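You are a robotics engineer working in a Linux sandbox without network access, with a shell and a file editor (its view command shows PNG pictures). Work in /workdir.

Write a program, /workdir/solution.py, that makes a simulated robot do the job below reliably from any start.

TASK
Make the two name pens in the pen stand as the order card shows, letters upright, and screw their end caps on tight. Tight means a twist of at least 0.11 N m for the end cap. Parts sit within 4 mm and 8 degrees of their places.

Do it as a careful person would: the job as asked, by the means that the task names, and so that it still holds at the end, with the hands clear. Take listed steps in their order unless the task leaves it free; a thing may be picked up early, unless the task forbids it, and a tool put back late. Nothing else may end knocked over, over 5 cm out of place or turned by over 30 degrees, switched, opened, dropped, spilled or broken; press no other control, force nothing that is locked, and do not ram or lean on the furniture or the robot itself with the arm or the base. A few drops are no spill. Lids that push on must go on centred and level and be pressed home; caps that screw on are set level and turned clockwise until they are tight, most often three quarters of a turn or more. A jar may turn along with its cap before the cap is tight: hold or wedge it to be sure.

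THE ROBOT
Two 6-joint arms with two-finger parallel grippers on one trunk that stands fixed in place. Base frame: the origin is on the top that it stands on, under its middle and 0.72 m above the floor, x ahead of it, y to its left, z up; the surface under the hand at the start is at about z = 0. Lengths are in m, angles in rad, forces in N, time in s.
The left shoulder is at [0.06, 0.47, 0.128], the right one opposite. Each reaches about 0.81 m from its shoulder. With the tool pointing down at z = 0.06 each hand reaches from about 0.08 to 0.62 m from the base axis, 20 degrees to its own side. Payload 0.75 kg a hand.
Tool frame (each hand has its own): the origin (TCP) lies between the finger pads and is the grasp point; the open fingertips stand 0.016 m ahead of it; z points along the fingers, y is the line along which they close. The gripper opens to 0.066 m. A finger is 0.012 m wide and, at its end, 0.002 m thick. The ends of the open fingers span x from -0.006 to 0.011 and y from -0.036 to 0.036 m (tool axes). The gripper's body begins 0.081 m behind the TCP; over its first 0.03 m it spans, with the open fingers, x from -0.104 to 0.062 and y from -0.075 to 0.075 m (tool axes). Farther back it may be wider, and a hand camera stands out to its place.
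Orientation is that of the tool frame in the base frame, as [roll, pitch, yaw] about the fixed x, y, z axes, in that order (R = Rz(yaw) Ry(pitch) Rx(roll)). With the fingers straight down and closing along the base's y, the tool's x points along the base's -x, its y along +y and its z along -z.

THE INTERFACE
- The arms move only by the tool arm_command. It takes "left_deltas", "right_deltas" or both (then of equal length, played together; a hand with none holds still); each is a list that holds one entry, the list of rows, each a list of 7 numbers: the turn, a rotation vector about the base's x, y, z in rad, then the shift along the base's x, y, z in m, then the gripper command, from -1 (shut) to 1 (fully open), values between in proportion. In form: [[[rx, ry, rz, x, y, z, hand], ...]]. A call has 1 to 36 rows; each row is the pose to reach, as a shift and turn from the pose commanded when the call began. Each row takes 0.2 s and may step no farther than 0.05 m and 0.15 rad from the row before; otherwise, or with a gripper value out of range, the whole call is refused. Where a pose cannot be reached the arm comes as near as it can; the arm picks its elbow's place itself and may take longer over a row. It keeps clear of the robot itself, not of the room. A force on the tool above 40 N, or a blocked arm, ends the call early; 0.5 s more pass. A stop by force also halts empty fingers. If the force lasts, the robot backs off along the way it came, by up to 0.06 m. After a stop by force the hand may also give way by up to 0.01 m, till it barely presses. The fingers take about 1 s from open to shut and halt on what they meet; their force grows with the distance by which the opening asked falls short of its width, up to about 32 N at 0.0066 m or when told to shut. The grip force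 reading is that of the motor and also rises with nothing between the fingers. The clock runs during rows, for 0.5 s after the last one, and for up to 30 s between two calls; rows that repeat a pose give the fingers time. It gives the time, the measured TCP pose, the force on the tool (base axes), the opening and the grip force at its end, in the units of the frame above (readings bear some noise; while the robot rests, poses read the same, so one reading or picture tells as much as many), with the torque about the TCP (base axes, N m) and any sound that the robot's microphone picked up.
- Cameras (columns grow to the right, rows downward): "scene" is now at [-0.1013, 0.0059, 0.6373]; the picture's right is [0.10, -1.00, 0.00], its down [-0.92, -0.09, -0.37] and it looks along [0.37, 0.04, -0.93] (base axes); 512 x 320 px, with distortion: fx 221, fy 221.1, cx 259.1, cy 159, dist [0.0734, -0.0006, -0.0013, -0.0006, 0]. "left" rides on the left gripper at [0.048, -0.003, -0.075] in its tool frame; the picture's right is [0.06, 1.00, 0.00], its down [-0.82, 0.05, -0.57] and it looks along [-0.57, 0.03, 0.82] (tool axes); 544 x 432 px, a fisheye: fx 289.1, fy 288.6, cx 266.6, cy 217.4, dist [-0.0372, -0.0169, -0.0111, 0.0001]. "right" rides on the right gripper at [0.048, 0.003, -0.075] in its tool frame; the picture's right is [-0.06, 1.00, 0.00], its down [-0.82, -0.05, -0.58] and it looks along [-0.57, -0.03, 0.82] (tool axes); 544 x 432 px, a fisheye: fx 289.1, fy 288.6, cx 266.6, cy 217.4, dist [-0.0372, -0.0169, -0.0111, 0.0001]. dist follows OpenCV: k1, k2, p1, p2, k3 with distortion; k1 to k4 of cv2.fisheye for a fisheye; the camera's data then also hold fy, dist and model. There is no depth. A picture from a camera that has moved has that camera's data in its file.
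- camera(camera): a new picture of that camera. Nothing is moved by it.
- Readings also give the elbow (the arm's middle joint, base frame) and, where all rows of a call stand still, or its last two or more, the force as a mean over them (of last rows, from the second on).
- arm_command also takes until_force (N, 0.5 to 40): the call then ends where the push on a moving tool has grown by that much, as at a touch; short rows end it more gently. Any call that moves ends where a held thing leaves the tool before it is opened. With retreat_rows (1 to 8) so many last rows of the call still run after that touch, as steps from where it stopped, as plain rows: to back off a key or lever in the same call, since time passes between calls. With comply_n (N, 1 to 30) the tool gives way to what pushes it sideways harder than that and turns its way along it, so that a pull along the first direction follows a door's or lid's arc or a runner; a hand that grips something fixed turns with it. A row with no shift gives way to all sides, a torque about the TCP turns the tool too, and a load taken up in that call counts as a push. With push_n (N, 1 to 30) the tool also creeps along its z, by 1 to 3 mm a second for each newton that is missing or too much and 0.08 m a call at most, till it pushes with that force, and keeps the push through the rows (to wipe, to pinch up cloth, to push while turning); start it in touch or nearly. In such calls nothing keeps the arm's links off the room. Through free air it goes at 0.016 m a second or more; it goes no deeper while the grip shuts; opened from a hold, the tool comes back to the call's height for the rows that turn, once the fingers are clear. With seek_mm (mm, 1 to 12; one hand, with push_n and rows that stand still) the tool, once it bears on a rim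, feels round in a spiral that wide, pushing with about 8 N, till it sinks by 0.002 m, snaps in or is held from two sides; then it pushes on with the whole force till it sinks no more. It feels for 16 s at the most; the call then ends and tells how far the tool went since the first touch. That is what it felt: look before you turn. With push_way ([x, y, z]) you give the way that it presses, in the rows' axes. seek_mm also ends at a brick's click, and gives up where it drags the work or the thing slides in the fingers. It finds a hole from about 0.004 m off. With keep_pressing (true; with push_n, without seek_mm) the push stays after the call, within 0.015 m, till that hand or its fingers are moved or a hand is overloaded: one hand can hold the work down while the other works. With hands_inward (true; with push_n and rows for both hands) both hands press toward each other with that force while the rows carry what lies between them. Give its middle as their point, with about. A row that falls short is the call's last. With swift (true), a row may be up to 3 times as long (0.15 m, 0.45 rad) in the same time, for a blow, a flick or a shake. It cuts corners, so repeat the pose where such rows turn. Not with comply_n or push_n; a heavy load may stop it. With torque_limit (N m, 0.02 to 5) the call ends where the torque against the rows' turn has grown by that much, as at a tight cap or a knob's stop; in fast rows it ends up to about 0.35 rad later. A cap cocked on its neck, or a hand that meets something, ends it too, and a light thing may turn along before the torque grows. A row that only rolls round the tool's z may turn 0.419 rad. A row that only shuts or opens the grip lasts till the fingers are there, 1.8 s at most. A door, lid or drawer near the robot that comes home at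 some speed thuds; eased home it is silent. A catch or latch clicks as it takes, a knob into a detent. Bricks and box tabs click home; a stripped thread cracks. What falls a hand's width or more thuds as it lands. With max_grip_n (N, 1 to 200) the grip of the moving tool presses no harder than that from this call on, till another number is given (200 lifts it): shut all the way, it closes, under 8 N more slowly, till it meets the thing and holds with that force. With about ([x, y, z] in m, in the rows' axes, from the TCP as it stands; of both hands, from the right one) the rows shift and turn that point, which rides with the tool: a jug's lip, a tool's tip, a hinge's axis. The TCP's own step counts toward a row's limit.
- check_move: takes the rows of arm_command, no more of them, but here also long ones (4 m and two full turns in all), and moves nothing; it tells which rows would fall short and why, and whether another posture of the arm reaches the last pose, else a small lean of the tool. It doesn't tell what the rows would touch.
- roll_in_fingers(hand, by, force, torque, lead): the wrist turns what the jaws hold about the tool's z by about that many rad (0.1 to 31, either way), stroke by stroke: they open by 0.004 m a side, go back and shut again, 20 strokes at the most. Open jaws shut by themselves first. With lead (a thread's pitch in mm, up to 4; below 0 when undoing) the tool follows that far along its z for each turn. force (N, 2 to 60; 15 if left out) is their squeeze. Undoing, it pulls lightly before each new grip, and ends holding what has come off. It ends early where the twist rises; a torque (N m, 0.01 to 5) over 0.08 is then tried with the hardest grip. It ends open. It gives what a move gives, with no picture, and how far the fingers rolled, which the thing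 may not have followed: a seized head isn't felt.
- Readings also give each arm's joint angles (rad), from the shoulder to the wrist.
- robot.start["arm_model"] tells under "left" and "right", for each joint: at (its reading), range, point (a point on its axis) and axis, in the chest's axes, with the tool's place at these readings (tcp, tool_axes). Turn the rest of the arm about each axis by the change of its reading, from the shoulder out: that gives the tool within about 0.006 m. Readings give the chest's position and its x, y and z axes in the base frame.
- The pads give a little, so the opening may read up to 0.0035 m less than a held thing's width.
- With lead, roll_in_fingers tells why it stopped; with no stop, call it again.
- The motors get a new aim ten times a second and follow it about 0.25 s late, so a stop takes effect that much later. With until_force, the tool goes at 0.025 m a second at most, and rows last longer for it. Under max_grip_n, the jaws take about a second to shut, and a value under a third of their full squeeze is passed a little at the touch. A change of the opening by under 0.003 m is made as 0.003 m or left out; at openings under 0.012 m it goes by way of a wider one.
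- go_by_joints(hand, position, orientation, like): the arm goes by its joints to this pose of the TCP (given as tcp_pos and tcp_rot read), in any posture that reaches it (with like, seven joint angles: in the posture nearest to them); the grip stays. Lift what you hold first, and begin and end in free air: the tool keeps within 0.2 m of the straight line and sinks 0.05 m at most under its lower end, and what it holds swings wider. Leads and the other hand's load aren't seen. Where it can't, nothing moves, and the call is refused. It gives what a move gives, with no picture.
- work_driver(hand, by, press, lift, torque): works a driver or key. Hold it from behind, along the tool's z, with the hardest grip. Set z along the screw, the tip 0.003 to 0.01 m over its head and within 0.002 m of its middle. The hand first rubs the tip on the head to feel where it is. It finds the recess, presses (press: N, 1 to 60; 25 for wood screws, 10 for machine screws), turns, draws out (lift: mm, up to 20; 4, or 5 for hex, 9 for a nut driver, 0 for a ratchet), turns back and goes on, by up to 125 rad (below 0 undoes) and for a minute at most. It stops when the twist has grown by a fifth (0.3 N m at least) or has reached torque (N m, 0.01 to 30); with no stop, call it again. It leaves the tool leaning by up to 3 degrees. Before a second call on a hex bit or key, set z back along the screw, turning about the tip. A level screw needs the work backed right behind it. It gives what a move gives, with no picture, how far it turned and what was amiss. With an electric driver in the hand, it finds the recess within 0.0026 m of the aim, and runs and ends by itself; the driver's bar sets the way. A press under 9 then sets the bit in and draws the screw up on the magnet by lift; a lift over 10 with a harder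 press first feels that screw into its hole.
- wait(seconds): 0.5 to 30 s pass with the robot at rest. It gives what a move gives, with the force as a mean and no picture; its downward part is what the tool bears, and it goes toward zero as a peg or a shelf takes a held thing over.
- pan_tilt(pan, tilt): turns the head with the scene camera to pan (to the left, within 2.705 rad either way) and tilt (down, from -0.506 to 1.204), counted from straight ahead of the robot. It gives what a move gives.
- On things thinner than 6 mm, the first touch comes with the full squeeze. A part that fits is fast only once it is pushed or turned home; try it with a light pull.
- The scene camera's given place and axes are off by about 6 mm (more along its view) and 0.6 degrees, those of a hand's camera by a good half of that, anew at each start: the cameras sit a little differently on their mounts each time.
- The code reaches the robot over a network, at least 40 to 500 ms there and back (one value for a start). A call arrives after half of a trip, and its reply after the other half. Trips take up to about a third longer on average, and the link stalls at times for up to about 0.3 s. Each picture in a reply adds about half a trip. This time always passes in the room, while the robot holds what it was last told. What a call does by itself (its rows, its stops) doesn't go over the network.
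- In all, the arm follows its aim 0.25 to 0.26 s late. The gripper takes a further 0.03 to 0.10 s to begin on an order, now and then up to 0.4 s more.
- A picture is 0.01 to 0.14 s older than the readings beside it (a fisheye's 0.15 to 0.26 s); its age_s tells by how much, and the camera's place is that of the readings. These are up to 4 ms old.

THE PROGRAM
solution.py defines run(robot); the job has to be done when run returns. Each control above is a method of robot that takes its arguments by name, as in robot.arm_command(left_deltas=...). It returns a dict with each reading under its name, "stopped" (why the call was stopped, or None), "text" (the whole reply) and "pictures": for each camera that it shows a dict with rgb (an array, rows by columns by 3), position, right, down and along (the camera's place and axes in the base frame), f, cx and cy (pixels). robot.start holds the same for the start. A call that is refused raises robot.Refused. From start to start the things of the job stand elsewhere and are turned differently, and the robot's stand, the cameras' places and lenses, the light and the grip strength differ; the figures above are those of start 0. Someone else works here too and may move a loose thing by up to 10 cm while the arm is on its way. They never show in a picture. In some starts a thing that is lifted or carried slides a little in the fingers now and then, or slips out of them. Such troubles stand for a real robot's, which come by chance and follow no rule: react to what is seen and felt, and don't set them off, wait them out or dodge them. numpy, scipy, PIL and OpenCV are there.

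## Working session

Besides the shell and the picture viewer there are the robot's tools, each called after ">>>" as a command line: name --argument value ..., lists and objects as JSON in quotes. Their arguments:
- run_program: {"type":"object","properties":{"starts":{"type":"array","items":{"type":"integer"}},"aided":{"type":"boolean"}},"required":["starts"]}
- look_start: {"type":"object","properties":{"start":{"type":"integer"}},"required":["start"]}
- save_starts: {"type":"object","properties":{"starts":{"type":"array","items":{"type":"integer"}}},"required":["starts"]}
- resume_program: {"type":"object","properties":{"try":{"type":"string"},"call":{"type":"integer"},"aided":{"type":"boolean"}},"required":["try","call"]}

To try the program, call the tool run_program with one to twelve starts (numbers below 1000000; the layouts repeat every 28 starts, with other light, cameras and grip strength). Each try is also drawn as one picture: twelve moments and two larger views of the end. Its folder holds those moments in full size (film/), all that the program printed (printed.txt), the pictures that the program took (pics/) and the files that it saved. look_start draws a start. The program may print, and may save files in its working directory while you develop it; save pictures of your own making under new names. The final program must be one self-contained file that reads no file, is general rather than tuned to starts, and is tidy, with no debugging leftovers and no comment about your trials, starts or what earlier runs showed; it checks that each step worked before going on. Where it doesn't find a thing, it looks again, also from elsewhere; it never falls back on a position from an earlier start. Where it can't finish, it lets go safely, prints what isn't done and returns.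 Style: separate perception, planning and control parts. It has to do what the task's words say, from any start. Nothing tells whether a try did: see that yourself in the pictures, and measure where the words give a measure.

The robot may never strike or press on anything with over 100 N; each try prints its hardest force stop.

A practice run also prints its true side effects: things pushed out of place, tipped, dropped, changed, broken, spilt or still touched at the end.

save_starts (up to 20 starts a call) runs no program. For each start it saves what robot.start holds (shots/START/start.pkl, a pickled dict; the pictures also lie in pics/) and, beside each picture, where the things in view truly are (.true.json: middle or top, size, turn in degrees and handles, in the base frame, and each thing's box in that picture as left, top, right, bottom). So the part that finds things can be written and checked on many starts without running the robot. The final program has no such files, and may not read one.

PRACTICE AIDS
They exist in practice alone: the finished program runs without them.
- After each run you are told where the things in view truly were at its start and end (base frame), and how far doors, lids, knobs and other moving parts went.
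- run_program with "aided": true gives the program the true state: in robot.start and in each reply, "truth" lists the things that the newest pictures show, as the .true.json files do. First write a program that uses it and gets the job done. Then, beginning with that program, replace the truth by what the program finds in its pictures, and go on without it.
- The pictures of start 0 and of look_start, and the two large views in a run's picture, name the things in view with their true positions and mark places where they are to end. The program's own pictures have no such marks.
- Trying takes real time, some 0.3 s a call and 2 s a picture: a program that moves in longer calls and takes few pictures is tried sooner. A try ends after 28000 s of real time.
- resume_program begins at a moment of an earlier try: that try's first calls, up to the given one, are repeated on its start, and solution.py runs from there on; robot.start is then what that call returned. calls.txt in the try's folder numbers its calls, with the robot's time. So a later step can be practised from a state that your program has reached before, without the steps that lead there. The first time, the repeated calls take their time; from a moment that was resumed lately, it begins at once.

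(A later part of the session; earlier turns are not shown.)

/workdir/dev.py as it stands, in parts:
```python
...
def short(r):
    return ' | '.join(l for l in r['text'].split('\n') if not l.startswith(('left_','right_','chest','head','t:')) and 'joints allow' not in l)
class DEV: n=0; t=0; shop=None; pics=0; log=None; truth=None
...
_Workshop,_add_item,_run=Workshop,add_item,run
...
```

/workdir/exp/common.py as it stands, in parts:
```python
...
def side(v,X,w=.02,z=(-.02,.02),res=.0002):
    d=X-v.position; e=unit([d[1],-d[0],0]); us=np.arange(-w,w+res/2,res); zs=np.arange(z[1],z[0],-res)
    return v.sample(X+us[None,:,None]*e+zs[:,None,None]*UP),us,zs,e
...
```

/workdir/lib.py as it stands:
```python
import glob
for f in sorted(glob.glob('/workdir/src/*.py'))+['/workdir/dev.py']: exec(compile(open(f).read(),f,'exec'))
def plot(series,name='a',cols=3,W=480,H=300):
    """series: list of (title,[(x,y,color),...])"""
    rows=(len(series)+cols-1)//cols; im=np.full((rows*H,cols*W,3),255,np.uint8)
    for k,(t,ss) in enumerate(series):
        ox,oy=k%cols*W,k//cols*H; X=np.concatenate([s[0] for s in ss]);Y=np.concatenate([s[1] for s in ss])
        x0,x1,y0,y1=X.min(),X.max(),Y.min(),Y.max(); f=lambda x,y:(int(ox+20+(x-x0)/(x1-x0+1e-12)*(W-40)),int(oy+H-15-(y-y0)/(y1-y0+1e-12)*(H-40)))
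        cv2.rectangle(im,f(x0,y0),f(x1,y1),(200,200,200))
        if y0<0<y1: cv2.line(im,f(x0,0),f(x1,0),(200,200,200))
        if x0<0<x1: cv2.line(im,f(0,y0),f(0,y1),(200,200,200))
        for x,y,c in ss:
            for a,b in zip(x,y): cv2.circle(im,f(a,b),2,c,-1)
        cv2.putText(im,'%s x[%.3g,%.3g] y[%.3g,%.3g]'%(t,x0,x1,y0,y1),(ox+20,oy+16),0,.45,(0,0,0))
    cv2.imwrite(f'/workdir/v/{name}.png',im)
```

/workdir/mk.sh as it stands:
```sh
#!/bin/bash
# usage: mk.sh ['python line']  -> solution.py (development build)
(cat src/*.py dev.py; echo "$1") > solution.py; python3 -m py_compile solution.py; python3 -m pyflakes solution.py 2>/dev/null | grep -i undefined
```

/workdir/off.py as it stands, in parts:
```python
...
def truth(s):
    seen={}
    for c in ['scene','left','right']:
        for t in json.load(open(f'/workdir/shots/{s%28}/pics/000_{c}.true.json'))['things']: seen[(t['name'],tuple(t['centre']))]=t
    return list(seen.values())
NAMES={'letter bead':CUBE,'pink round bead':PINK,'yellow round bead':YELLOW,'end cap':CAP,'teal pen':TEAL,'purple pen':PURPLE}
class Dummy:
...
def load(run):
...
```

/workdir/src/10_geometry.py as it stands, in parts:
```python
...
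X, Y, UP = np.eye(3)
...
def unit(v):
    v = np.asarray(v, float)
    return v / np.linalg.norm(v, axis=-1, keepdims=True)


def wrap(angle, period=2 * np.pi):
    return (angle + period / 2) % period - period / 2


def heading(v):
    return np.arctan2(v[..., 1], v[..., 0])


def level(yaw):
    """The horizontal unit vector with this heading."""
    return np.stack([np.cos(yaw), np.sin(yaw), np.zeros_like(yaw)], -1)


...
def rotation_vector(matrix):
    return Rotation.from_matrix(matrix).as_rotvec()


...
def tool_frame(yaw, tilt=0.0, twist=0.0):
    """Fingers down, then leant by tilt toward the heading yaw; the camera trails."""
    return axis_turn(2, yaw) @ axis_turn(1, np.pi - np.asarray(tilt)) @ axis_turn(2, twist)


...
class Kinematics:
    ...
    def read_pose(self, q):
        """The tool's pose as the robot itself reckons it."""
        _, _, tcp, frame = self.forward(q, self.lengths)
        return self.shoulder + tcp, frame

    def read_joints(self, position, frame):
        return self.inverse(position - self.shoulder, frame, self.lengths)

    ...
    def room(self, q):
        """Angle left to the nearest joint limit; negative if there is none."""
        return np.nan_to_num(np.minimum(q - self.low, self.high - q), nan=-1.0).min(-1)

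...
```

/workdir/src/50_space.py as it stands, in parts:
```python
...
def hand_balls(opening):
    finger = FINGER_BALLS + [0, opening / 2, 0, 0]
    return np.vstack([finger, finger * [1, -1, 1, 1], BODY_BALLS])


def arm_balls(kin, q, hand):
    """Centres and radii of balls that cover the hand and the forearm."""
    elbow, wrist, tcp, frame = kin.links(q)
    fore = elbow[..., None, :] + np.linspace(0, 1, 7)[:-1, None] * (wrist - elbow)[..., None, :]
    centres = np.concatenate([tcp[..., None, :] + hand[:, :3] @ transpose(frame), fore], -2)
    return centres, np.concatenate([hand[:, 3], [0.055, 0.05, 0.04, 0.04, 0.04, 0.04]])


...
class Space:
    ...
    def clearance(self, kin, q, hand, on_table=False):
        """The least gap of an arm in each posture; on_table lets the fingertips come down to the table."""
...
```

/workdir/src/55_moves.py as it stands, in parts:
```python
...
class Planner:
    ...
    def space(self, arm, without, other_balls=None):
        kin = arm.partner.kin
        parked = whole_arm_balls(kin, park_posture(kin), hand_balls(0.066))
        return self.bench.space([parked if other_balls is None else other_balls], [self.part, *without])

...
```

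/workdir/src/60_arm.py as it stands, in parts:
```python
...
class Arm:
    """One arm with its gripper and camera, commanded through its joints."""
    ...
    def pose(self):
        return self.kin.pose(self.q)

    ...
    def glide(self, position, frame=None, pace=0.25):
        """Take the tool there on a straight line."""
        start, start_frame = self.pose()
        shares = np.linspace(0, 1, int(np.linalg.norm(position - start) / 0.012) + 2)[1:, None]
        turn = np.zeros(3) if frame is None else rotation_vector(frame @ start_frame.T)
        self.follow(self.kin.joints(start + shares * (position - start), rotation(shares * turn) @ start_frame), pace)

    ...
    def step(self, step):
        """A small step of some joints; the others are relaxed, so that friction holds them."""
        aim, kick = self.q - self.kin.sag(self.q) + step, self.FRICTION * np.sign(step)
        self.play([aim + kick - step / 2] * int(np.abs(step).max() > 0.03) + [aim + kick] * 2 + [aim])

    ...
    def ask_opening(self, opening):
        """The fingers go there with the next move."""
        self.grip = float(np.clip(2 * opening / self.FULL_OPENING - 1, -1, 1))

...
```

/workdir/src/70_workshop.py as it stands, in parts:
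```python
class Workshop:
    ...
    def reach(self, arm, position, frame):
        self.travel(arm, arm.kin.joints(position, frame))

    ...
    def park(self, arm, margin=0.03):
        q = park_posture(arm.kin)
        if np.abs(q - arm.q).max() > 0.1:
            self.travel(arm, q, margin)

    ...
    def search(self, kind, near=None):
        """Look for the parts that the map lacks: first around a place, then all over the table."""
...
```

```bash
cd /workdir && cut -c1-900 runs/043*/log.txt
```

```text
0.14891529083251953 {'stopped': None, 'left hand would fall short': "row 1 (row 1: the arm would meet the robot's body; short by 0.016 m and 0.035 rad; no clear posture reaches the last pose from here; it does with the tool turned by [-0.07, 0.244, 0.0] rad about the base axes)", 'truth': [{'name': 'teal pen', 'centre': [0.306, -0.164, 0.006], 'size': [0.013, 0.011, 0.19], 'yaw': -179.0, 'tilt': 90, 'foot_top_z': [-0.003, 0.014]}, {'name': 'letter bead', 'centre': [0.375, 0.207, 0.008], 'size': [0.015, 0.015, 0.015], 'yaw': -78.0, 'tilt': 0, 'foot_top_z': [0.0, 0.015]}, {'name': 'letter bead', 'centre': [0.198, 0.241, 0.008], 'size': [0.015, 0.015, 0.015], 'yaw': -144.0, 'tilt': 0, 'foot_top_z': [0.0, 0.015]}, {'name': 'letter bead', 'centre': [0.203, 0.353, 0.008], 'size': [0.015, 0.015, 0.015], 'yaw': -101.0, 'tilt': 0, 'foot_top_z': [0.0, 0.015]}, {'name': 'letter bead', 'centre': [0.
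0.16103696823120117 {'stopped': None, 'left hand would fall short': 'row 1 (row 1: joint 6 at its end (1 is at the shoulder); short by 0.023 m and 0.192 rad; no clear posture reaches the last pose from here; it does with the tool turned by [-0.07, 0.244, 0.0] rad about the base axes)', 'truth': [{'name': 'teal pen', 'centre': [0.306, -0.164, 0.006], 'size': [0.013, 0.011, 0.19], 'yaw': -179.0, 'tilt': 90, 'foot_top_z': [-0.003, 0.014]}, {'name': 'letter bead', 'centre': [0.375, 0.207, 0.008], 'size': [0.015, 0.015, 0.015], 'yaw': -78.0, 'tilt': 0, 'foot_top_z': [0.0, 0.015]}, {'name': 'letter bead', 'centre': [0.198, 0.241, 0.008], 'size': [0.015, 0.015, 0.015], 'yaw': -144.0, 'tilt': 0, 'foot_top_z': [0.0, 0.015]}, {'name': 'letter bead', 'centre': [0.203, 0.353, 0.008], 'size': [0.015, 0.015, 0.015], 'yaw': -101.0, 'tilt': 0, 'foot_top_z': [0.0, 0.015]}, {'name': 'letter bead', 'centre
0.14155316352844238 {'stopped': None, 'left hand would fall short': 'row 1 (row 1: joint 6 at its end (1 is at the shoulder); short by 0.016 m and 0.122 rad; no clear posture reaches the last pose from here; it does with the tool turned by [0.192, -0.14, -0.105] rad about the base axes)', 'truth': [{'name': 'teal pen', 'centre': [0.306, -0.164, 0.006], 'size': [0.013, 0.011, 0.19], 'yaw': -179.0, 'tilt': 90, 'foot_top_z': [-0.003, 0.014]}, {'name': 'letter bead', 'centre': [0.375, 0.207, 0.008], 'size': [0.015, 0.015, 0.015], 'yaw': -78.0, 'tilt': 0, 'foot_top_z': [0.0, 0.015]}, {'name': 'letter bead', 'centre': [0.198, 0.241, 0.008], 'size': [0.015, 0.015, 0.015], 'yaw': -144.0, 'tilt': 0, 'foot_top_z': [0.0, 0.015]}, {'name': 'letter bead', 'centre': [0.203, 0.353, 0.008], 'size': [0.015, 0.015, 0.015], 'yaw': -101.0, 'tilt': 0, 'foot_top_z': [0.0, 0.015]}, {'name': 'letter bead', 'cen
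0.17684412002563477 {'stopped': None, 'left hand would fall short': "row 18, 19, 20 (row 18: the arm would meet the robot's body; short by 0.009 m and 0.0 rad; no clear posture reaches the last pose from here)", 'truth': [{'name': 'teal pen', 'centre': [0.306, -0.164, 0.006], 'size': [0.013, 0.011, 0.19], 'yaw': -179.0, 'tilt': 90, 'foot_top_z': [-0.003, 0.014]}, {'name': 'letter bead', 'centre': [0.375, 0.207, 0.008], 'size': [0.015, 0.015, 0.015], 'yaw': -78.0, 'tilt': 0, 'foot_top_z': [0.0, 0.015]}, {'name': 'letter bead', 'centre': [0.198, 0.241, 0.008], 'size': [0.015, 0.015, 0.015], 'yaw': -144.0, 'tilt': 0, 'foot_top_z': [0.0, 0.015]}, {'name': 'letter bead', 'centre': [0.203, 0.353, 0.008], 'size': [0.015, 0.015, 0.015], 'yaw': -101.0, 'tilt': 0, 'foot_top_z': [0.0, 0.015]}, {'name': 'letter bead', 'centre': [0.163, 0.395, 0.008], 'size': [0.015, 0.015, 0.015], 'yaw': -119.0, 'ti
0.19215130805969238 {'stopped': None, 'left hand would fall short': "row 15, 16, 17, 18, 19, 20 (row 15: the arm would meet the robot's body; short by 0.012 m and 0.0 rad; no clear posture reaches the last pose from here)", 'truth': [{'name': 'teal pen', 'centre': [0.306, -0.164, 0.006], 'size': [0.013, 0.011, 0.19], 'yaw': -179.0, 'tilt': 90, 'foot_top_z': [-0.003, 0.014]}, {'name': 'letter bead', 'centre': [0.375, 0.207, 0.008], 'size': [0.015, 0.015, 0.015], 'yaw': -78.0, 'tilt': 0, 'foot_top_z': [0.0, 0.015]}, {'name': 'letter bead', 'centre': [0.198, 0.241, 0.008], 'size': [0.015, 0.015, 0.015], 'yaw': -144.0, 'tilt': 0, 'foot_top_z': [0.0, 0.015]}, {'name': 'letter bead', 'centre': [0.203, 0.353, 0.008], 'size': [0.015, 0.015, 0.015], 'yaw': -101.0, 'tilt': 0, 'foot_top_z': [0.0, 0.015]}, {'name': 'letter bead', 'centre': [0.163, 0.395, 0.008], 'size': [0.015, 0.015, 0.015], 'yaw':
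0.1729145050048828 {'stopped': None, 'left hand would fall short': "row 25, 26, 27 (row 25: the arm would meet the robot's body; short by 0.009 m and 0.0 rad; no clear posture reaches the last pose from here)", 'truth': [{'name': 'teal pen', 'centre': [0.306, -0.164, 0.006], 'size': [0.013, 0.011, 0.19], 'yaw': -179.0, 'tilt': 90, 'foot_top_z': [-0.003, 0.014]}, {'name': 'letter bead', 'centre': [0.375, 0.207, 0.008], 'size': [0.015, 0.015, 0.015], 'yaw': -78.0, 'tilt': 0, 'foot_top_z': [0.0, 0.015]}, {'name': 'letter bead', 'centre': [0.198, 0.241, 0.008], 'size': [0.015, 0.015, 0.015], 'yaw': -144.0, 'tilt': 0, 'foot_top_z': [0.0, 0.015]}, {'name': 'letter bead', 'centre': [0.203, 0.353, 0.008], 'size': [0.015, 0.015, 0.015], 'yaw': -101.0, 'tilt': 0, 'foot_top_z': [0.0, 0.015]}, {'name': 'letter bead', 'centre': [0.163, 0.395, 0.008], 'size': [0.015, 0.015, 0.015], 'yaw': -119.0, 'til
```

```bash
cd /workdir && cat > exp/cm.py <<'E'
def run(robot):
    import re
    w=DEV.shop=_Workshop(robot); a=w.arms[0]; rng=np.random.default_rng(0)
    for x in w.arms: w.park(x,0.05)
    w.reach(a,np.array([0.27,0.3,0.17]),tool_frame(-0.6))
    a.ask_opening(0.035); a.step(np.zeros(6))
    o,f=a.kin.read_pose(a.command); out=[]
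    while len(out)<2400:
        base=len(out)%3<2
        c=a.kin.shoulder*[1,1,0] if base else np.zeros(3)
        az=rng.uniform(-1.9,0.8) if base else rng.uniform(-0.3,2.0)
        z=rng.choice([0.012,0.012,0.012,0.05,0.1,0.2]); tilt=rng.uniform(-0.7,0.7) if z<0.04 else rng.uniform(-0.7,1.4)
        F=tool_frame(rng.uniform(-np.pi,np.pi),tilt)
        rs=np.linspace(0.3,0.09,36) if base else np.linspace(0.27,0.025,36)
        P=c+rs[:,None]*level(az)+z*UP
        q=a.kin.read_joints(P,F[None])
        if a.kin.room(q[:8]).min()<0: continue
        rows=[[*rotation_vector(F@f.T),*(p-o),0.06] for p in P]
        r=robot.check_move(left_deltas=[rows]); out.append((base,P,F,q,r.get('left hand would fall short')))
    pickle.dump((out,robot.start),open('cm.pkl','wb'))
E
./mk.sh "$(cat exp/cm.py)"
```

```text
(no output)
```

>>> run_program --starts '[7]' --aided true

```text
start 7: the program ran to its end; ended at 495 s after 2406 calls; force stops 0; side effects: none; picture: runs/044_start7/film.png
truly, at the start (base frame, m): teal pen middle [0.306, -0.164, 0.006], turned -179.0 degrees; letter bead middle [0.375, 0.207, 0.008], turned -78.0 degrees; letter bead middle [0.198, 0.241, 0.008], turned -144.0 degrees; letter bead middle [0.203, 0.353, 0.008], turned -101.0 degrees; letter bead middle [0.163, 0.395, 0.008], turned -119.0 degrees; letter bead middle [0.39, 0.254, 0.008], turned 63.0 degrees; letter bead middle [0.177, 0.025, 0.008], turned -164.0 degrees; pink round bead middle [0.382, 0.027, 0.007], turned 150.0 degrees; purple pen middle [0.388, -0.241, 0.006], turned -159.0 degrees; yellow round bead middle [0.042, -0.157, 0.011], turned -137.0 degrees; letter bead middle [0.269, 0.393, 0.008], turned 18.0 degrees; letter bead middle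 [0.391, 0.422, 0.008], turned -35.0 degrees; letter bead middle [0.32, 0.215, 0.008], turned -156.0 degrees; letter bead middle [0.186, 0.089, 0.008], turned 139.0 degrees; yellow round bead middle [0.064, -0.06, 0.011], turned -161.0 degrees; end cap middle [0.25, -0.071, 0.007], turned -155.0 degrees
truly, at the end (base frame, m): teal pen middle [0.306, -0.164, 0.006], turned -179.0 degrees; letter bead middle [0.375, 0.207, 0.008], turned -78.0 degrees; letter bead middle [0.198, 0.241, 0.008], turned -144.0 degrees; letter bead middle [0.203, 0.353, 0.008], turned -101.0 degrees; letter bead middle [0.163, 0.395, 0.008], turned -119.0 degrees; letter bead middle [0.39, 0.254, 0.008], turned 63.0 degrees; letter bead middle [0.177, 0.025, 0.008], turned -164.0 degrees; pink round bead middle [0.382, 0.027, 0.007], turned 150.0 degrees; purple pen middle [0.388, -0.241, 0.006], turned -159.0 degrees; yellow round bead middle [0.042, -0.157, 0.011], turned -137.0 degrees; letter bead middle [0.269, 0.393, 0.008], turned 18.0 degrees; letter bead middle [0.391, 0.422, 0.008], turned -35.0 degrees; letter bead middle [0.32, 0.215, 0.008], turned -156.0 degrees; letter bead middle [0.186, 0.089, 0.008], turned 139.0 degrees; yellow round bead middle [0.064, -0.06, 0.011], turned -161.0 degrees; end cap middle [0.25, -0.071, 0.007], turned -155.0 degrees
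```

```bash
cd /workdir && cat > t_self.py <<'E'
from off import *
from lib import _Workshop
import re,collections
out,start=pickle.load(open('runs/044_start7/cm.pkl','rb'))
w=_Workshop(Dummy(start)); a=w.arms[0]; kin=a.kin
C=collections.Counter(); D=[]
for base,P,F,q,t in out:
    m=t and re.search(r'\(row (\d+): ([^;]*); short by ([\d.]+) m and ([\d.]+)',t)
    why=m and m.group(2); C[base,why]+=1
    if m and 'meet' in why and int(m.group(1))>3:
        i=int(m.group(1))-1; sh=float(m.group(3))
        if kin.room(q[:i+1]).min()<-0.05: continue
        p=P[i]+unit(P[0]-P[1])*sh
        D.append((base,p,F,kin.read_joints(p,F),sh,float(m.group(4))))
print(C); pickle.dump(D,open('self.pkl','wb'))
hand=hand_balls(0.035); sp=w.bench.space()
for base in (1,0):
    d=[x for x in D if x[0]==base]; q=np.array([x[3] for x in d]); print(len(d),np.percentile([x[4] for x in d],[5,50,95])*1e3)
    g=sp.clearance(kin,q,hand,True); z=np.array([x[1][2] for x in d])
    for zz in np.unique(z.round(3)): print(base,zz,np.percentile(g[abs(z-zz)<1e-3],[0,5,25,50,75,95,100])*1e3)
E
python3 t_self.py
```

```text
Counter({(True, "the arm would meet the robot's body"): 1254, (False, "the arm would meet the robot's body"): 677, (True, None): 224, (True, 'joint 6 at its end (1 is at the shoulder)'): 109, (False, 'joint 6 at its end (1 is at the shoulder)'): 85, (False, None): 31, (True, 'joint 5 at its end (1 is at the shoulder)'): 8, (True, 'joint 1 at its end (1 is at the shoulder)'): 5, (False, 'joint 5 at its end (1 is at the shoulder)'): 5, (False, 'joint 4, 6 at its end (1 is at the shoulder)'): 2})
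1234 [3. 6. 9.]
1 0.012 [-10.5  -0.   15.4  24.3  25.6  27.3  27.9]
1 0.05 [-29.6   1.3  14.5  21.3  27.7  34.2  48.7]
1 0.1 [-39.6 -29.3 -13.2   0.9  27.   41.   47.2]
1 0.2 [-10.3  -9.3  -3.7   2.1   3.    8.3  10.3]
647 [ 3.  6. 10.]
0 0.012 [-30.5 -20.1 -12.   -9.4  -4.6   0.3   6.2]
0 0.05 [-28.8 -25.3 -20.9 -11.7  -1.8   1.2   2.4]
0 0.1 [-36.3 -27.4 -21.5 -18.2  -8.3  -2.5  -0.5]
0 0.2 [-32.6 -29.6 -24.3 -21.6 -17.5 -13.3  -7.9]
```

```bash
cd /workdir && cat > t.py <<'E'
from off import *
D=pickle.load(open('self.pkl','rb')); D=[d for d in D if d[0]]
c=np.array([0.06,0.47,0]); S=[]
P=np.array([d[1] for d in D])-c; F=np.array([d[2] for d in D]); r=np.hypot(P[:,0],P[:,1]); az=heading(P)
yaw=wrap(heading(F[:,:,1])-np.pi/2-az); tilt=np.arctan2((F[:,:,2]*level(yaw+az)).sum(1),-F[:,2,2])
for z in (0.012,0.05,0.1,0.2):
    m=abs(P[:,2]-z)<1e-3; ss=[]
    for lo,hi,col in ((-0.7,-0.4,(255,0,0)),(-0.1,0.1,(0,0,0)),(0.3,0.5,(0,160,0)),(0.55,1.4,(0,0,255))):
        k=m&(tilt>lo)&(tilt<hi); ss.append((yaw[k],r[k],col))
    S.append((str(z),ss))
m=abs(P[:,2]-0.012)<1e-3
S.append(('r vs az',[(az[m],r[m],(0,0,0))]))
plot(S)
E
python3 t.py
```

```text
(no output)
```

View /workdir/v/a.png

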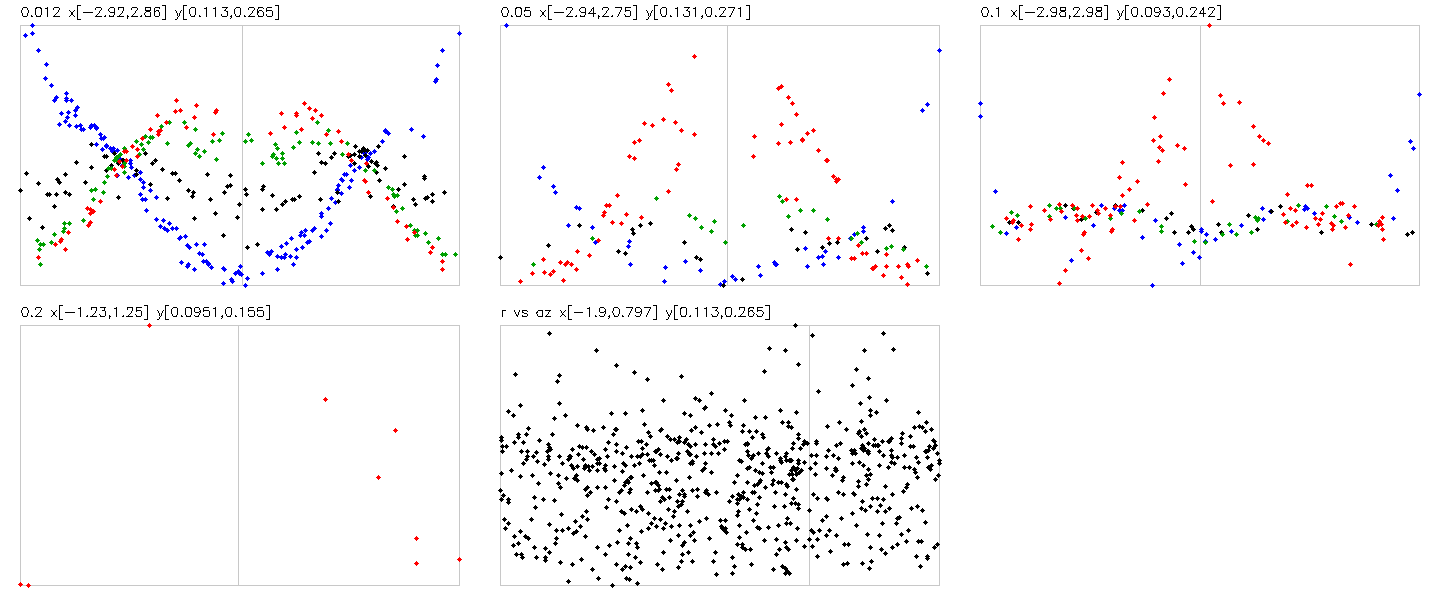

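```bash
cd /workdir && cat > t.py <<'E'
from off import *
from lib import _Workshop
from scipy.optimize import minimize
out,start=pickle.load(open('runs/044_start7/cm.pkl','rb')); w=_Workshop(Dummy(start)); kin=w.arms[0].kin
D=pickle.load(open('self.pkl','rb')); D=[d for d in D if d[0]]
q=np.array([d[3] for d in D]); z=np.array([d[1][2] for d in D]); hand=hand_balls(0.035)
C,R=arm_balls(kin,q,hand); r=np.hypot(C[...,0]-.06,C[...,1]-.47); h=C[...,2]
def cap(R0,z0,z1): return np.hypot(r,h-np.clip(h,z0,z1))-R0-R
def col(R0,top):
    o=np.stack([r-R0,h-top]); return np.hypot(*np.maximum(o,0))+np.minimum(o.max(0),0)-R
def show(g,name):
    G=g.min(1); print(name)
    for zz in (0.012,0.05,0.1,0.2): print('  ',zz,np.percentile(G[abs(z-zz)<1e-3],[0,5,25,50,75,95,100])*1e3)
    print(np.bincount(g.argmin(1)))
loss=lambda G:np.mean(np.where(G>0,8*G,-G).clip(0,0.06))
for name,f,x0 in (('cap',lambda x:cap(*x),[.09,0.0,.1]),('col',lambda x:col(*x),[.09,.12]),('2col',lambda x:np.minimum(col(*x[:2]),col(*x[2:])),[.095,.1,.07,.18])):
    x=minimize(lambda x:loss(f(x).min(1)),x0,method='Nelder-Mead').x; print(x.round(4).tolist(),loss(f(x).min(1))); show(f(x),name)
E
python3 t.py
```

```text
[0.1208, 0.0002, 0.0441] 0.010638150592117533
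cap
   0.012 [-37.8 -21.2 -12.   -7.4  -3.5   1.2   3. ]
   0.05 [-39.7 -26.9 -12.9  -7.1  -3.    1.4   5. ]
   0.1 [-38.2 -32.3 -14.9  -6.1  -1.3   2.7   6.1]
   0.2 [12.5 15.8 20.8 28.3 28.8 32.9 34.4]
[ 12   0  36  23  15   1  20  10  18  29  66   0   0  23   0  49  12  18   4  16  11  12  31  59   0   0 125   0   0   0  94 161   0   0   0 161 110  21  53  43   0   0   0   1]
[0.117, 0.0863] 0.0076277185246494215
col
   0.012 [-25.6 -16.5  -9.   -5.2  -2.3   0.3   5. ]
   0.05 [-20.8 -13.6  -8.7  -5.3  -1.9   1.8   3.4]
   0.1 [-10.1  -4.   -2.6  -1.    0.2  12.1  33.5]
   0.2 [62.1 63.2 66.9 72.7 83.  87.2 89.8]
[ 45   4  64   8  13   2   5   5   6  61  87   5  12  50   4  68   6  19   1   3   1   4  49  71   5  12 129   0   0   0  79 135   0   0   0 129  87  14  30  20   0   0   1]
[0.1169, 0.0859, 0.0815, 0.1188] 0.00699895857060142
2col
   0.012 [-25.5 -16.8  -9.4  -5.2  -2.    0.4   3. ]
   0.05 [-23.4 -14.4  -8.9  -5.5  -2.2   1.6   3.5]
   0.1 [-21.8 -12.5  -3.3  -1.3  -0.1   1.3  20.7]
   0.2 [32.6 33.1 43.8 45.3 50.6 55.5 58.5]
[ 41   6  58   7  10   1   4   4   4  58  89   2  11  45   5  66   5  12   1   1   3   3  42  72   2  11 127   0   0   0  79 141   0   0   0 139  90  16  49  29   0   0   0   1]
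```

```bash
cd /workdir && cat t_plan.py; cat >> t.py <<'E'
print('----')
f=lambda x:np.minimum(col(*x[:2]),col(*x[2:4]))-x[4]
x=minimize(lambda x:loss(f(x).min(1)),[.097,.066,.06,.15,.02],method='Nelder-Mead').x; print(x.round(4).tolist(),loss(f(x).min(1))); show(f(x),'m')
g=f(x); k=g.argmin(1); G=g.min(1)
for i in np.unique(k):
    if (k==i).sum()>8: print(i,(k==i).sum(),hand[i]*1e3 if i<len(hand) else None,np.percentile(G[k==i],[5,50,95])*1e3)
for s in range(28):
    T=truth(s); d=sorted((round(min(np.hypot(t['centre'][0]-.06,abs(t['centre'][1])-.47) for _ in [0]),3),t['name'][:6]) for t in T if t['name'] in NAMES); print(s,[(float(a),b) for a,b in d if a<0.17],end='; ')
E
python3 t.py | sed -n '/----/,$p'
```

```text
from off import *
from off import _Workshop
def world(s):
    w=_Workshop(Dummy(pickle.load(open(f'shots/{s}/start.pkl','rb')))); b=w.bench; T=truth(s); b.card=find_card(w.first_view); b.holes=find_stand(w.first_view)
    for t in T:
        k=NAMES.get(t['name'])
        if k in PENS: F=pen_frame(np.radians(t['yaw']-90)); b.parts.append(Part(k,np.array(t['centre'][:2]+[.0055])-.05*F[:,2],F))
        elif k: b.parts.append(Part(k,np.array(t['centre'][:2]+[resting_height(k)]),axis_turn(2,np.radians(t['yaw']))))
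    return w
if __name__=='__main__':
  for s in range(int(sys.argv[1]),int(sys.argv[2])):
    for order in ((TEAL,PURPLE),(PURPLE,TEAL)):
        w=world(s); b=w.bench; out=[]; t=time.time(); cubes=[p for p in b.parts if p.kind is CUBE]; seq={TEAL:cubes[:6],PURPLE:cubes[6:]}
        for pen in order:
            for item in [pen,*ORDER[pen],CAP]:
                c=[p for p in b.parts if p.kind is item] if not isinstance(item,str) else seq[pen][:1]
                if isinstance(item,str): seq[pen]=seq[pen][1:]
                if not c and item is CAP: c=[Part(CAP,np.array([.33,-.38,.007]))]; b.parts+=c
                if c:
                    part=c[0]; p=Planner(w.arms,b,pen,part).plan(w.rng); b.parts.remove(part)
                    if p.cost>3 or p.stopover or item in PENS: out.append('%s%s%s%.1f'%(item if isinstance(item,str) else item.name[:3],'' if p.arm is None else p.arm.side[0].upper(),'*' if p.stopover else ':',p.cost))
                if item is pen: b.stacks[pen]=[]
                else: b.stacks[pen].append(item)
        print(s,((b.holes[TEAL]+b.holes[PURPLE])/2)[:2].round(2),' '.join(out),'%.0fs'%(time.time()-t),flush=True)
----
[0.1157, 0.0851, 0.0268, 0.1725, 0.0014] 0.007224153574710179
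m
   0.012 [-25.7 -16.4  -9.   -5.   -2.1   0.5   4.8]
   0.05 [-20.9 -13.5  -8.6  -5.2  -1.7   1.6   3.7]
   0.1 [-20.3  -6.6  -3.1  -1.3  -0.    6.   17. ]
   0.2 [12.2 14.  23.  24.4 26.5 28.9 29.4]
[ 41   5  63   6  11   0   5   4   6  60  90   3  12  46   7  66   5  18   0   3   1   6  50  72   5  13 128   0   0   0  80 135   0   0   0 130  77  21  34  28   0   0   3]
0 41 [ 1.  19.  13.5  2.5] [-6.1 -0.8  1.1]
2 63 [ 7.  19.  13.5  2.5] [-16.8  -3.1   0.9]
4 11 [ 8.  20.5  6.   4.5] [-10.6  -4.2   1.3]
9 60 [-10.   31.5 -40.   15. ] [-11.6  -4.3   0. ]
10 90 [ 14.   31.5 -40.   15. ] [-13.2  -4.9   0.6]
12 12 [ 14.   31.5 -62.   18. ] [-15.3  -8.    1. ]
13 46 [  1.  -19.   13.5   2.5] [-3.8 -0.6  1.7]
15 66 [  7.  -19.   13.5   2.5] [-18.   -3.6   1.1]
17 18 [  8.  -20.5   6.    4.5] [-14.9  -0.8   1.1]
22 50 [-10.  -31.5 -40.   15. ] [-10.1  -2.    1.5]
23 72 [ 14.  -31.5 -40.   15. ] [-13.3  -4.7   1.3]
25 13 [ 14.  -31.5 -62.   18. ] [-9.7 -5.4  1.8]
26 128 [-14. -62. -92.  21.] [-13.7  -3.7   0.4]
30 80 [-14.  62. -92.  21.] [-11.2  -3.    1.2]
31 135 [ 12. -62. -92.  21.] [-15.8  -5.9   0.1]
35 130 [ 12.  62. -92.  21.] [-15.5  -5.    1.2]
36 77 [ 51.   0. -84.  16.] [-17.3  -7.3   2. ]
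37 21 [  42.    0. -112.   24.] [-23.5 -13.4   7.4]
38 34 [ -82.  -10. -108.   28.] [-12.7  -4.5   8.2]
39 28 [ -82.   10. -108.   28.] [-13.   -6.7   1.3]
0 []; 1 []; 2 []; 3 [(0.136, 'letter'), (0.145, 'letter')]; 4 [(0.158, 'letter')]; 5 [(0.123, 'pink r')]; 6 []; 7 [(0.127, 'letter')]; 8 []; 9 []; 10 []; 11 []; 12 []; 13 []; 14 []; 15 []; 16 [(0.159, 'pink r')]; 17 [(0.15, 'pink r')]; 18 []; 19 []; 20 []; 21 [(0.15, 'letter')]; 22 []; 23 [(0.148, 'letter')]; 24 []; 25 []; 26 [(0.127, 'letter')]; 27 [(0.132, 'end ca')]; 
```

```bash
cd /workdir && cat > exp/cm.py <<'E'
def run(robot):
    w=DEV.shop=_Workshop(robot); a=w.arms[0]; log=open('log.txt','w'); np.set_printoptions(precision=3)
    oc=robot.arm_command
    class R:
        def __getattr__(s,n): return getattr(robot,n)
        def arm_command(s,**k):
            r=oc(**k); print({k:v for k,v in r.items() if not k.startswith(('left_','right_','chest','head')) and k not in('text','truth','pictures')},short(r),[l for l in r['text'].split('\n') if 'allow' in l],file=log); return r
    for x in w.arms: x.robot=R()
    for x in w.arms: w.park(x,0.05)
    a.ask_opening(0.035)
    w.reach(a,np.array([0.28,0.47,0.06]),tool_frame(1.5))
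    for x in (0.24,0.22,0.21,0.205,0.2,0.18):
        a.glide(np.array([x,0.47,0.06]),tool_frame(1.5)); print(x,a.q-a.command,a.pose()[0],file=log)
    for i in range(2):
        a.step(np.zeros(6)); print(a.q-a.command,a.pose()[0],file=log)
    a.glide(np.array([0.26,0.47,0.06]),tool_frame(1.5)); print(a.q-a.command,a.pose()[0],file=log)
E
./mk.sh "$(cat exp/cm.py)"
```

```text
(no output)
```

>>> run_program --starts '[7]' --aided true

```text
start 7: the program ran to its end; ended at 23 s after 14 calls; force stops 0; side effects: none; picture: runs/045_start7/film.png
truly, at the start (base frame, m): teal pen middle [0.306, -0.164, 0.006], turned -179.0 degrees; letter bead middle [0.375, 0.207, 0.008], turned -78.0 degrees; letter bead middle [0.198, 0.241, 0.008], turned -144.0 degrees; letter bead middle [0.203, 0.353, 0.008], turned -101.0 degrees; letter bead middle [0.163, 0.395, 0.008], turned -119.0 degrees; letter bead middle [0.39, 0.254, 0.008], turned 63.0 degrees; letter bead middle [0.177, 0.025, 0.008], turned -164.0 degrees; pink round bead middle [0.382, 0.027, 0.007], turned 150.0 degrees; purple pen middle [0.388, -0.241, 0.006], turned -159.0 degrees; yellow round bead middle [0.042, -0.157, 0.011], turned -137.0 degrees; letter bead middle [0.269, 0.393, 0.008], turned 18.0 degrees; letter bead middle [0.391, 0.422, 0.008], turned -35.0 degrees; letter bead middle [0.32, 0.215, 0.008], turned -156.0 degrees; letter bead middle [0.186, 0.089, 0.008], turned 139.0 degrees; yellow round bead middle [0.064, -0.06, 0.011], turned -161.0 degrees; end cap middle [0.25, -0.071, 0.007], turned -155.0 degrees
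truly, at the end (base frame, m): teal pen middle [0.306, -0.164, 0.006], turned -179.0 degrees; letter bead middle [0.375, 0.207, 0.008], turned -78.0 degrees; letter bead middle [0.198, 0.241, 0.008], turned -144.0 degrees; letter bead middle [0.203, 0.353, 0.008], turned -101.0 degrees; letter bead middle [0.163, 0.395, 0.008], turned -119.0 degrees; letter bead middle [0.39, 0.254, 0.008], turned 63.0 degrees; letter bead middle [0.177, 0.025, 0.008], turned -164.0 degrees; pink round bead middle [0.382, 0.027, 0.007], turned 150.0 degrees; purple pen middle [0.388, -0.241, 0.006], turned -159.0 degrees; yellow round bead middle [0.042, -0.157, 0.011], turned -137.0 degrees; letter bead middle [0.269, 0.393, 0.008], turned 18.0 degrees; letter bead middle [0.391, 0.422, 0.008], turned -35.0 degrees; letter bead middle [0.32, 0.215, 0.008], turned -156.0 degrees; letter bead middle [0.186, 0.089, 0.008], turned 139.0 degrees; yellow round bead middle [0.064, -0.06, 0.011], turned -161.0 degrees; end cap middle [0.25, -0.071, 0.007], turned -155.0 degrees
```

```bash
cd /workdir && cut -c1-700 runs/045*/log.txt
```

```text
(no output)
```

```bash
cd /workdir && ls runs/045*; cut -c1-700 runs/045*/log.txt; cat runs/045*/printed.txt | cut -c1-500
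```

```text
calls.txt
film
film.png
log.txt
pics
printed.txt
solution.py
```

```bash
cd /workdir && sed -i "s/open('log.txt','w')/open('log.txt','w',buffering=1)/" exp/cm.py && ./mk.sh "$(cat exp/cm.py)"
```

```text
(no output)
```

>>> run_program --starts '[7]' --aided true

```text
start 7: the program ran to its end; ended at 23 s after 14 calls; force stops 0; side effects: none; picture: runs/046_start7/film.png
truly, at the start (base frame, m): teal pen middle [0.306, -0.164, 0.006], turned -179.0 degrees; letter bead middle [0.375, 0.207, 0.008], turned -78.0 degrees; letter bead middle [0.198, 0.241, 0.008], turned -144.0 degrees; letter bead middle [0.203, 0.353, 0.008], turned -101.0 degrees; letter bead middle [0.163, 0.395, 0.008], turned -119.0 degrees; letter bead middle [0.39, 0.254, 0.008], turned 63.0 degrees; letter bead middle [0.177, 0.025, 0.008], turned -164.0 degrees; pink round bead middle [0.382, 0.027, 0.007], turned 150.0 degrees; purple pen middle [0.388, -0.241, 0.006], turned -159.0 degrees; yellow round bead middle [0.042, -0.157, 0.011], turned -137.0 degrees; letter bead middle [0.269, 0.393, 0.008], turned 18.0 degrees; letter bead middle [0.391, 0.422, 0.008], turned -35.0 degrees; letter bead middle [0.32, 0.215, 0.008], turned -156.0 degrees; letter bead middle [0.186, 0.089, 0.008], turned 139.0 degrees; yellow round bead middle [0.064, -0.06, 0.011], turned -161.0 degrees; end cap middle [0.25, -0.071, 0.007], turned -155.0 degrees
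truly, at the end (base frame, m): teal pen middle [0.306, -0.164, 0.006], turned -179.0 degrees; letter bead middle [0.375, 0.207, 0.008], turned -78.0 degrees; letter bead middle [0.198, 0.241, 0.008], turned -144.0 degrees; letter bead middle [0.203, 0.353, 0.008], turned -101.0 degrees; letter bead middle [0.163, 0.395, 0.008], turned -119.0 degrees; letter bead middle [0.39, 0.254, 0.008], turned 63.0 degrees; letter bead middle [0.177, 0.025, 0.008], turned -164.0 degrees; pink round bead middle [0.382, 0.027, 0.007], turned 150.0 degrees; purple pen middle [0.388, -0.241, 0.006], turned -159.0 degrees; yellow round bead middle [0.042, -0.157, 0.011], turned -137.0 degrees; letter bead middle [0.269, 0.393, 0.008], turned 18.0 degrees; letter bead middle [0.391, 0.422, 0.008], turned -35.0 degrees; letter bead middle [0.32, 0.215, 0.008], turned -156.0 degrees; letter bead middle [0.186, 0.089, 0.008], turned 139.0 degrees; yellow round bead middle [0.064, -0.06, 0.011], turned -161.0 degrees; end cap middle [0.25, -0.071, 0.007], turned -155.0 degrees
```

```bash
cd /workdir && cut -c1-520 runs/046*/log.txt
```

```text
{'stopped': None, 't': 3.4, "left joints allow a turn about the tool's z of": [2.967, -2.967]}  ["left joints allow a turn about the tool's z of: [2.967, -2.967]"]
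{'stopped': None, 't': 7.6, "right joints allow a turn about the tool's z of": [2.967, -2.967]}  ["right joints allow a turn about the tool's z of: [2.967, -2.967]"]
{'stopped': None, 't': 11.7, "left joints allow a turn about the tool's z of": [4.538, -1.571]}  ["left joints allow a turn about the tool's z of: [4.538, -1.571]"]
{'stopped': None, 't': 13.4, "left joints allow a turn about the tool's z of": [4.538, -1.571]}  ["left joints allow a turn about the tool's z of: [4.538, -1.571]"]
0.24 [ 0.003  0.009  0.001 -0.    -0.002  0.001] [0.24  0.47  0.061]
{'stopped': None, 't': 14.8, "left joints allow a turn about the tool's z of": [4.538, -1.571]}  ["left joints allow a turn about the tool's z of: [4.538, -1.571]"]
0.22 [ 0.002  0.005  0.002 -0.001 -0.004 -0.   ] [0.22  0.47  0.061]
{'stopped': None, 't': 16.0, "left joints allow a turn about the tool's z of": [4.538, -1.571]}  ["left joints allow a turn about the tool's z of: [4.538, -1.571]"]
0.21 [ 0.001  0.004  0.004 -0.001 -0.005 -0.002] [0.209 0.47  0.06 ]
{'stopped': None, 't': 17.1, "left joints allow a turn about the tool's z of": [0.175, 0.0]}  ["left joints allow a turn about the tool's z of: [0.175, 0.0]"]
0.205 [ 0.003  0.014 -0.003 -0.001 -0.009 -0.001] [0.207 0.47  0.06 ]
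{'stopped': None, 't': 18.1, 'left hand out of reach, approached as far as the arm can': "row 1 (row 1: the arm would meet the robot's body; short by 0.006 m and 0.0 rad)", "left joints allow a turn about the tool's z of": [0.175, 0.0]} left hand out of reach, approached as far as the arm can: row 1 (row 1: the arm would meet the robot's body; short by 0.006 m and 0.0 rad) ["left joints allow a turn about the tool's z of: [0.175, 0.0]"]
0.2 [ 0.003  0.035 -0.015 -0.001 -0.017 -0.   ] [0.206 0.47  0.061]
{'stopped': None, 't': 19.2, 'left hand out of reach, approached as far as the arm can': "row 2 (row 2: the arm would meet the robot's body; short by 0.011 m and 0.0 rad)", "left joints allow a turn about the tool's z of": [0.349, 0.0]} left hand out of reach, approached as far as the arm can: row 2 (row 2: the arm would meet the robot's body; short by 0.011 m and 0.0 rad) ["left joints allow a turn about the tool's z of: [0.349, 0.0]"]
0.18 [ 0.002  0.135 -0.064 -0.    -0.066 -0.001] [0.206 0.47  0.06 ]
{'stopped': None, 't': 20.5, "left joints allow a turn about the tool's z of": [4.538, -1.571]}  ["left joints allow a turn about the tool's z of: [4.538, -1.571]"]
[ 0.001  0.117 -0.061 -0.    -0.047 -0.   ] [0.232 0.47  0.06 ]
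{'stopped': None, 't': 21.8, "left joints allow a turn about the tool's z of": [4.538, -1.571]}  ["left joints allow a turn about the tool's z of: [4.538, -1.571]"]
[-0.001  0.111 -0.07  -0.    -0.03  -0.001] [0.26 0.47 0.06]
{'stopped': None, 't': 23.3, "left joints allow a turn about the tool's z of": [4.538, -1.571]}  ["left joints allow a turn about the tool's z of: [4.538, -1.571]"]
[ 0.002  0.096 -0.073  0.    -0.016 -0.003] [0.289 0.47  0.061]
```

```bash
cd /workdir && cat >> dev.py <<'E'
_step=Arm.step
def step_spy(self,step):
    q=self.q.copy(); _step(self,step)
    if DEV.steps is None: DEV.steps=open('steps.txt','w',buffering=1)
    print(DEV.n,self.side[0],sys._getframe(1).f_code.co_name,'q',' '.join('%.2f'%x for x in q),'ask',' '.join('%5.1f'%x for x in step*1e3),'got',' '.join('%5.1f'%x for x in (self.q-q)*1e3),file=DEV.steps)
DEV.steps=None; Arm.step=step_spy
E
./mk.sh "RESUME=('042_start2',451);LIMIT=1"
```

```text
(no output)
```

>>> resume_program --try "042_start2" --call 451

```text
start 2: the program ran to its end; ended at 744 s after 120 calls; force stops 0; side effects: none; picture: runs/047_start2/film.png
truly, at the start (base frame, m): teal pen middle [0.302, -0.265, 0.006], turned 180.0 degrees; letter bead middle [0.365, 0.041, 0.008], turned 6.0 degrees; letter bead middle [0.287, 0.193, 0.008], turned -123.0 degrees; letter bead middle [0.274, 0.147, 0.008], turned -139.0 degrees; letter bead middle [0.163, 0.142, 0.008], turned 24.0 degrees; letter bead middle [0.362, 0.081, 0.008], turned 112.0 degrees; letter bead middle [0.38, -0.049, 0.008], turned -133.0 degrees; pink round bead middle [0.123, -0.031, 0.007], turned 83.0 degrees; purple pen middle [0.376, -0.255, 0.006], turned -179.0 degrees; yellow round bead middle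 [0.435, 0.027, 0.011], turned 15.0 degrees; letter bead middle [0.336, 0.289, 0.008], turned 173.0 degrees; letter bead middle [0.108, 0.288, 0.008], turned -69.0 degrees; letter bead middle [0.405, 0.157, 0.008], turned 41.0 degrees; letter bead middle [0.275, -0.134, 0.008], turned -150.0 degrees; yellow round bead middle [0.448, -0.118, 0.011], turned 35.0 degrees; end cap middle [0.105, -0.269, 0.007], turned 154.0 degrees
truly, at the end (base frame, m): teal pen middle [0.27, 0.047, 0.099], turned 179.0 degrees; letter bead middle [0.27, 0.047, 0.091], turned 77.0 degrees; letter bead middle [0.27, 0.047, 0.106], turned 161.0 degrees; letter bead middle [0.27, 0.049, 0.136], turned -15.0 degrees; letter bead middle [0.27, 0.049, 0.121], turned -14.0 degrees; letter bead middle [0.269, 0.05, 0.151], turned -131.0 degrees; letter bead middle [0.269, 0.05, 0.166], turned -139.0 degrees; pink round bead middle [0.269, 0.05, 0.181], turned -160.0 degrees; purple pen middle [0.27, -0.044, 0.099], turned 134.0 degrees; yellow round bead middle [0.435, 0.027, 0.011], turned 15.0 degrees; letter bead middle [0.336, 0.289, 0.008], turned 173.0 degrees; letter bead middle [0.108, 0.288, 0.008], turned -69.0 degrees; letter bead middle [0.405, 0.157, 0.008], turned 41.0 degrees; letter bead middle [0.275, -0.134, 0.008], turned -150.0 degrees; yellow round bead middle [0.448, -0.118, 0.011], turned 35.0 degrees; end cap middle [0.269, 0.051, 0.196], turned 58.0 degrees
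calls 571 t 744.4 real 110
```

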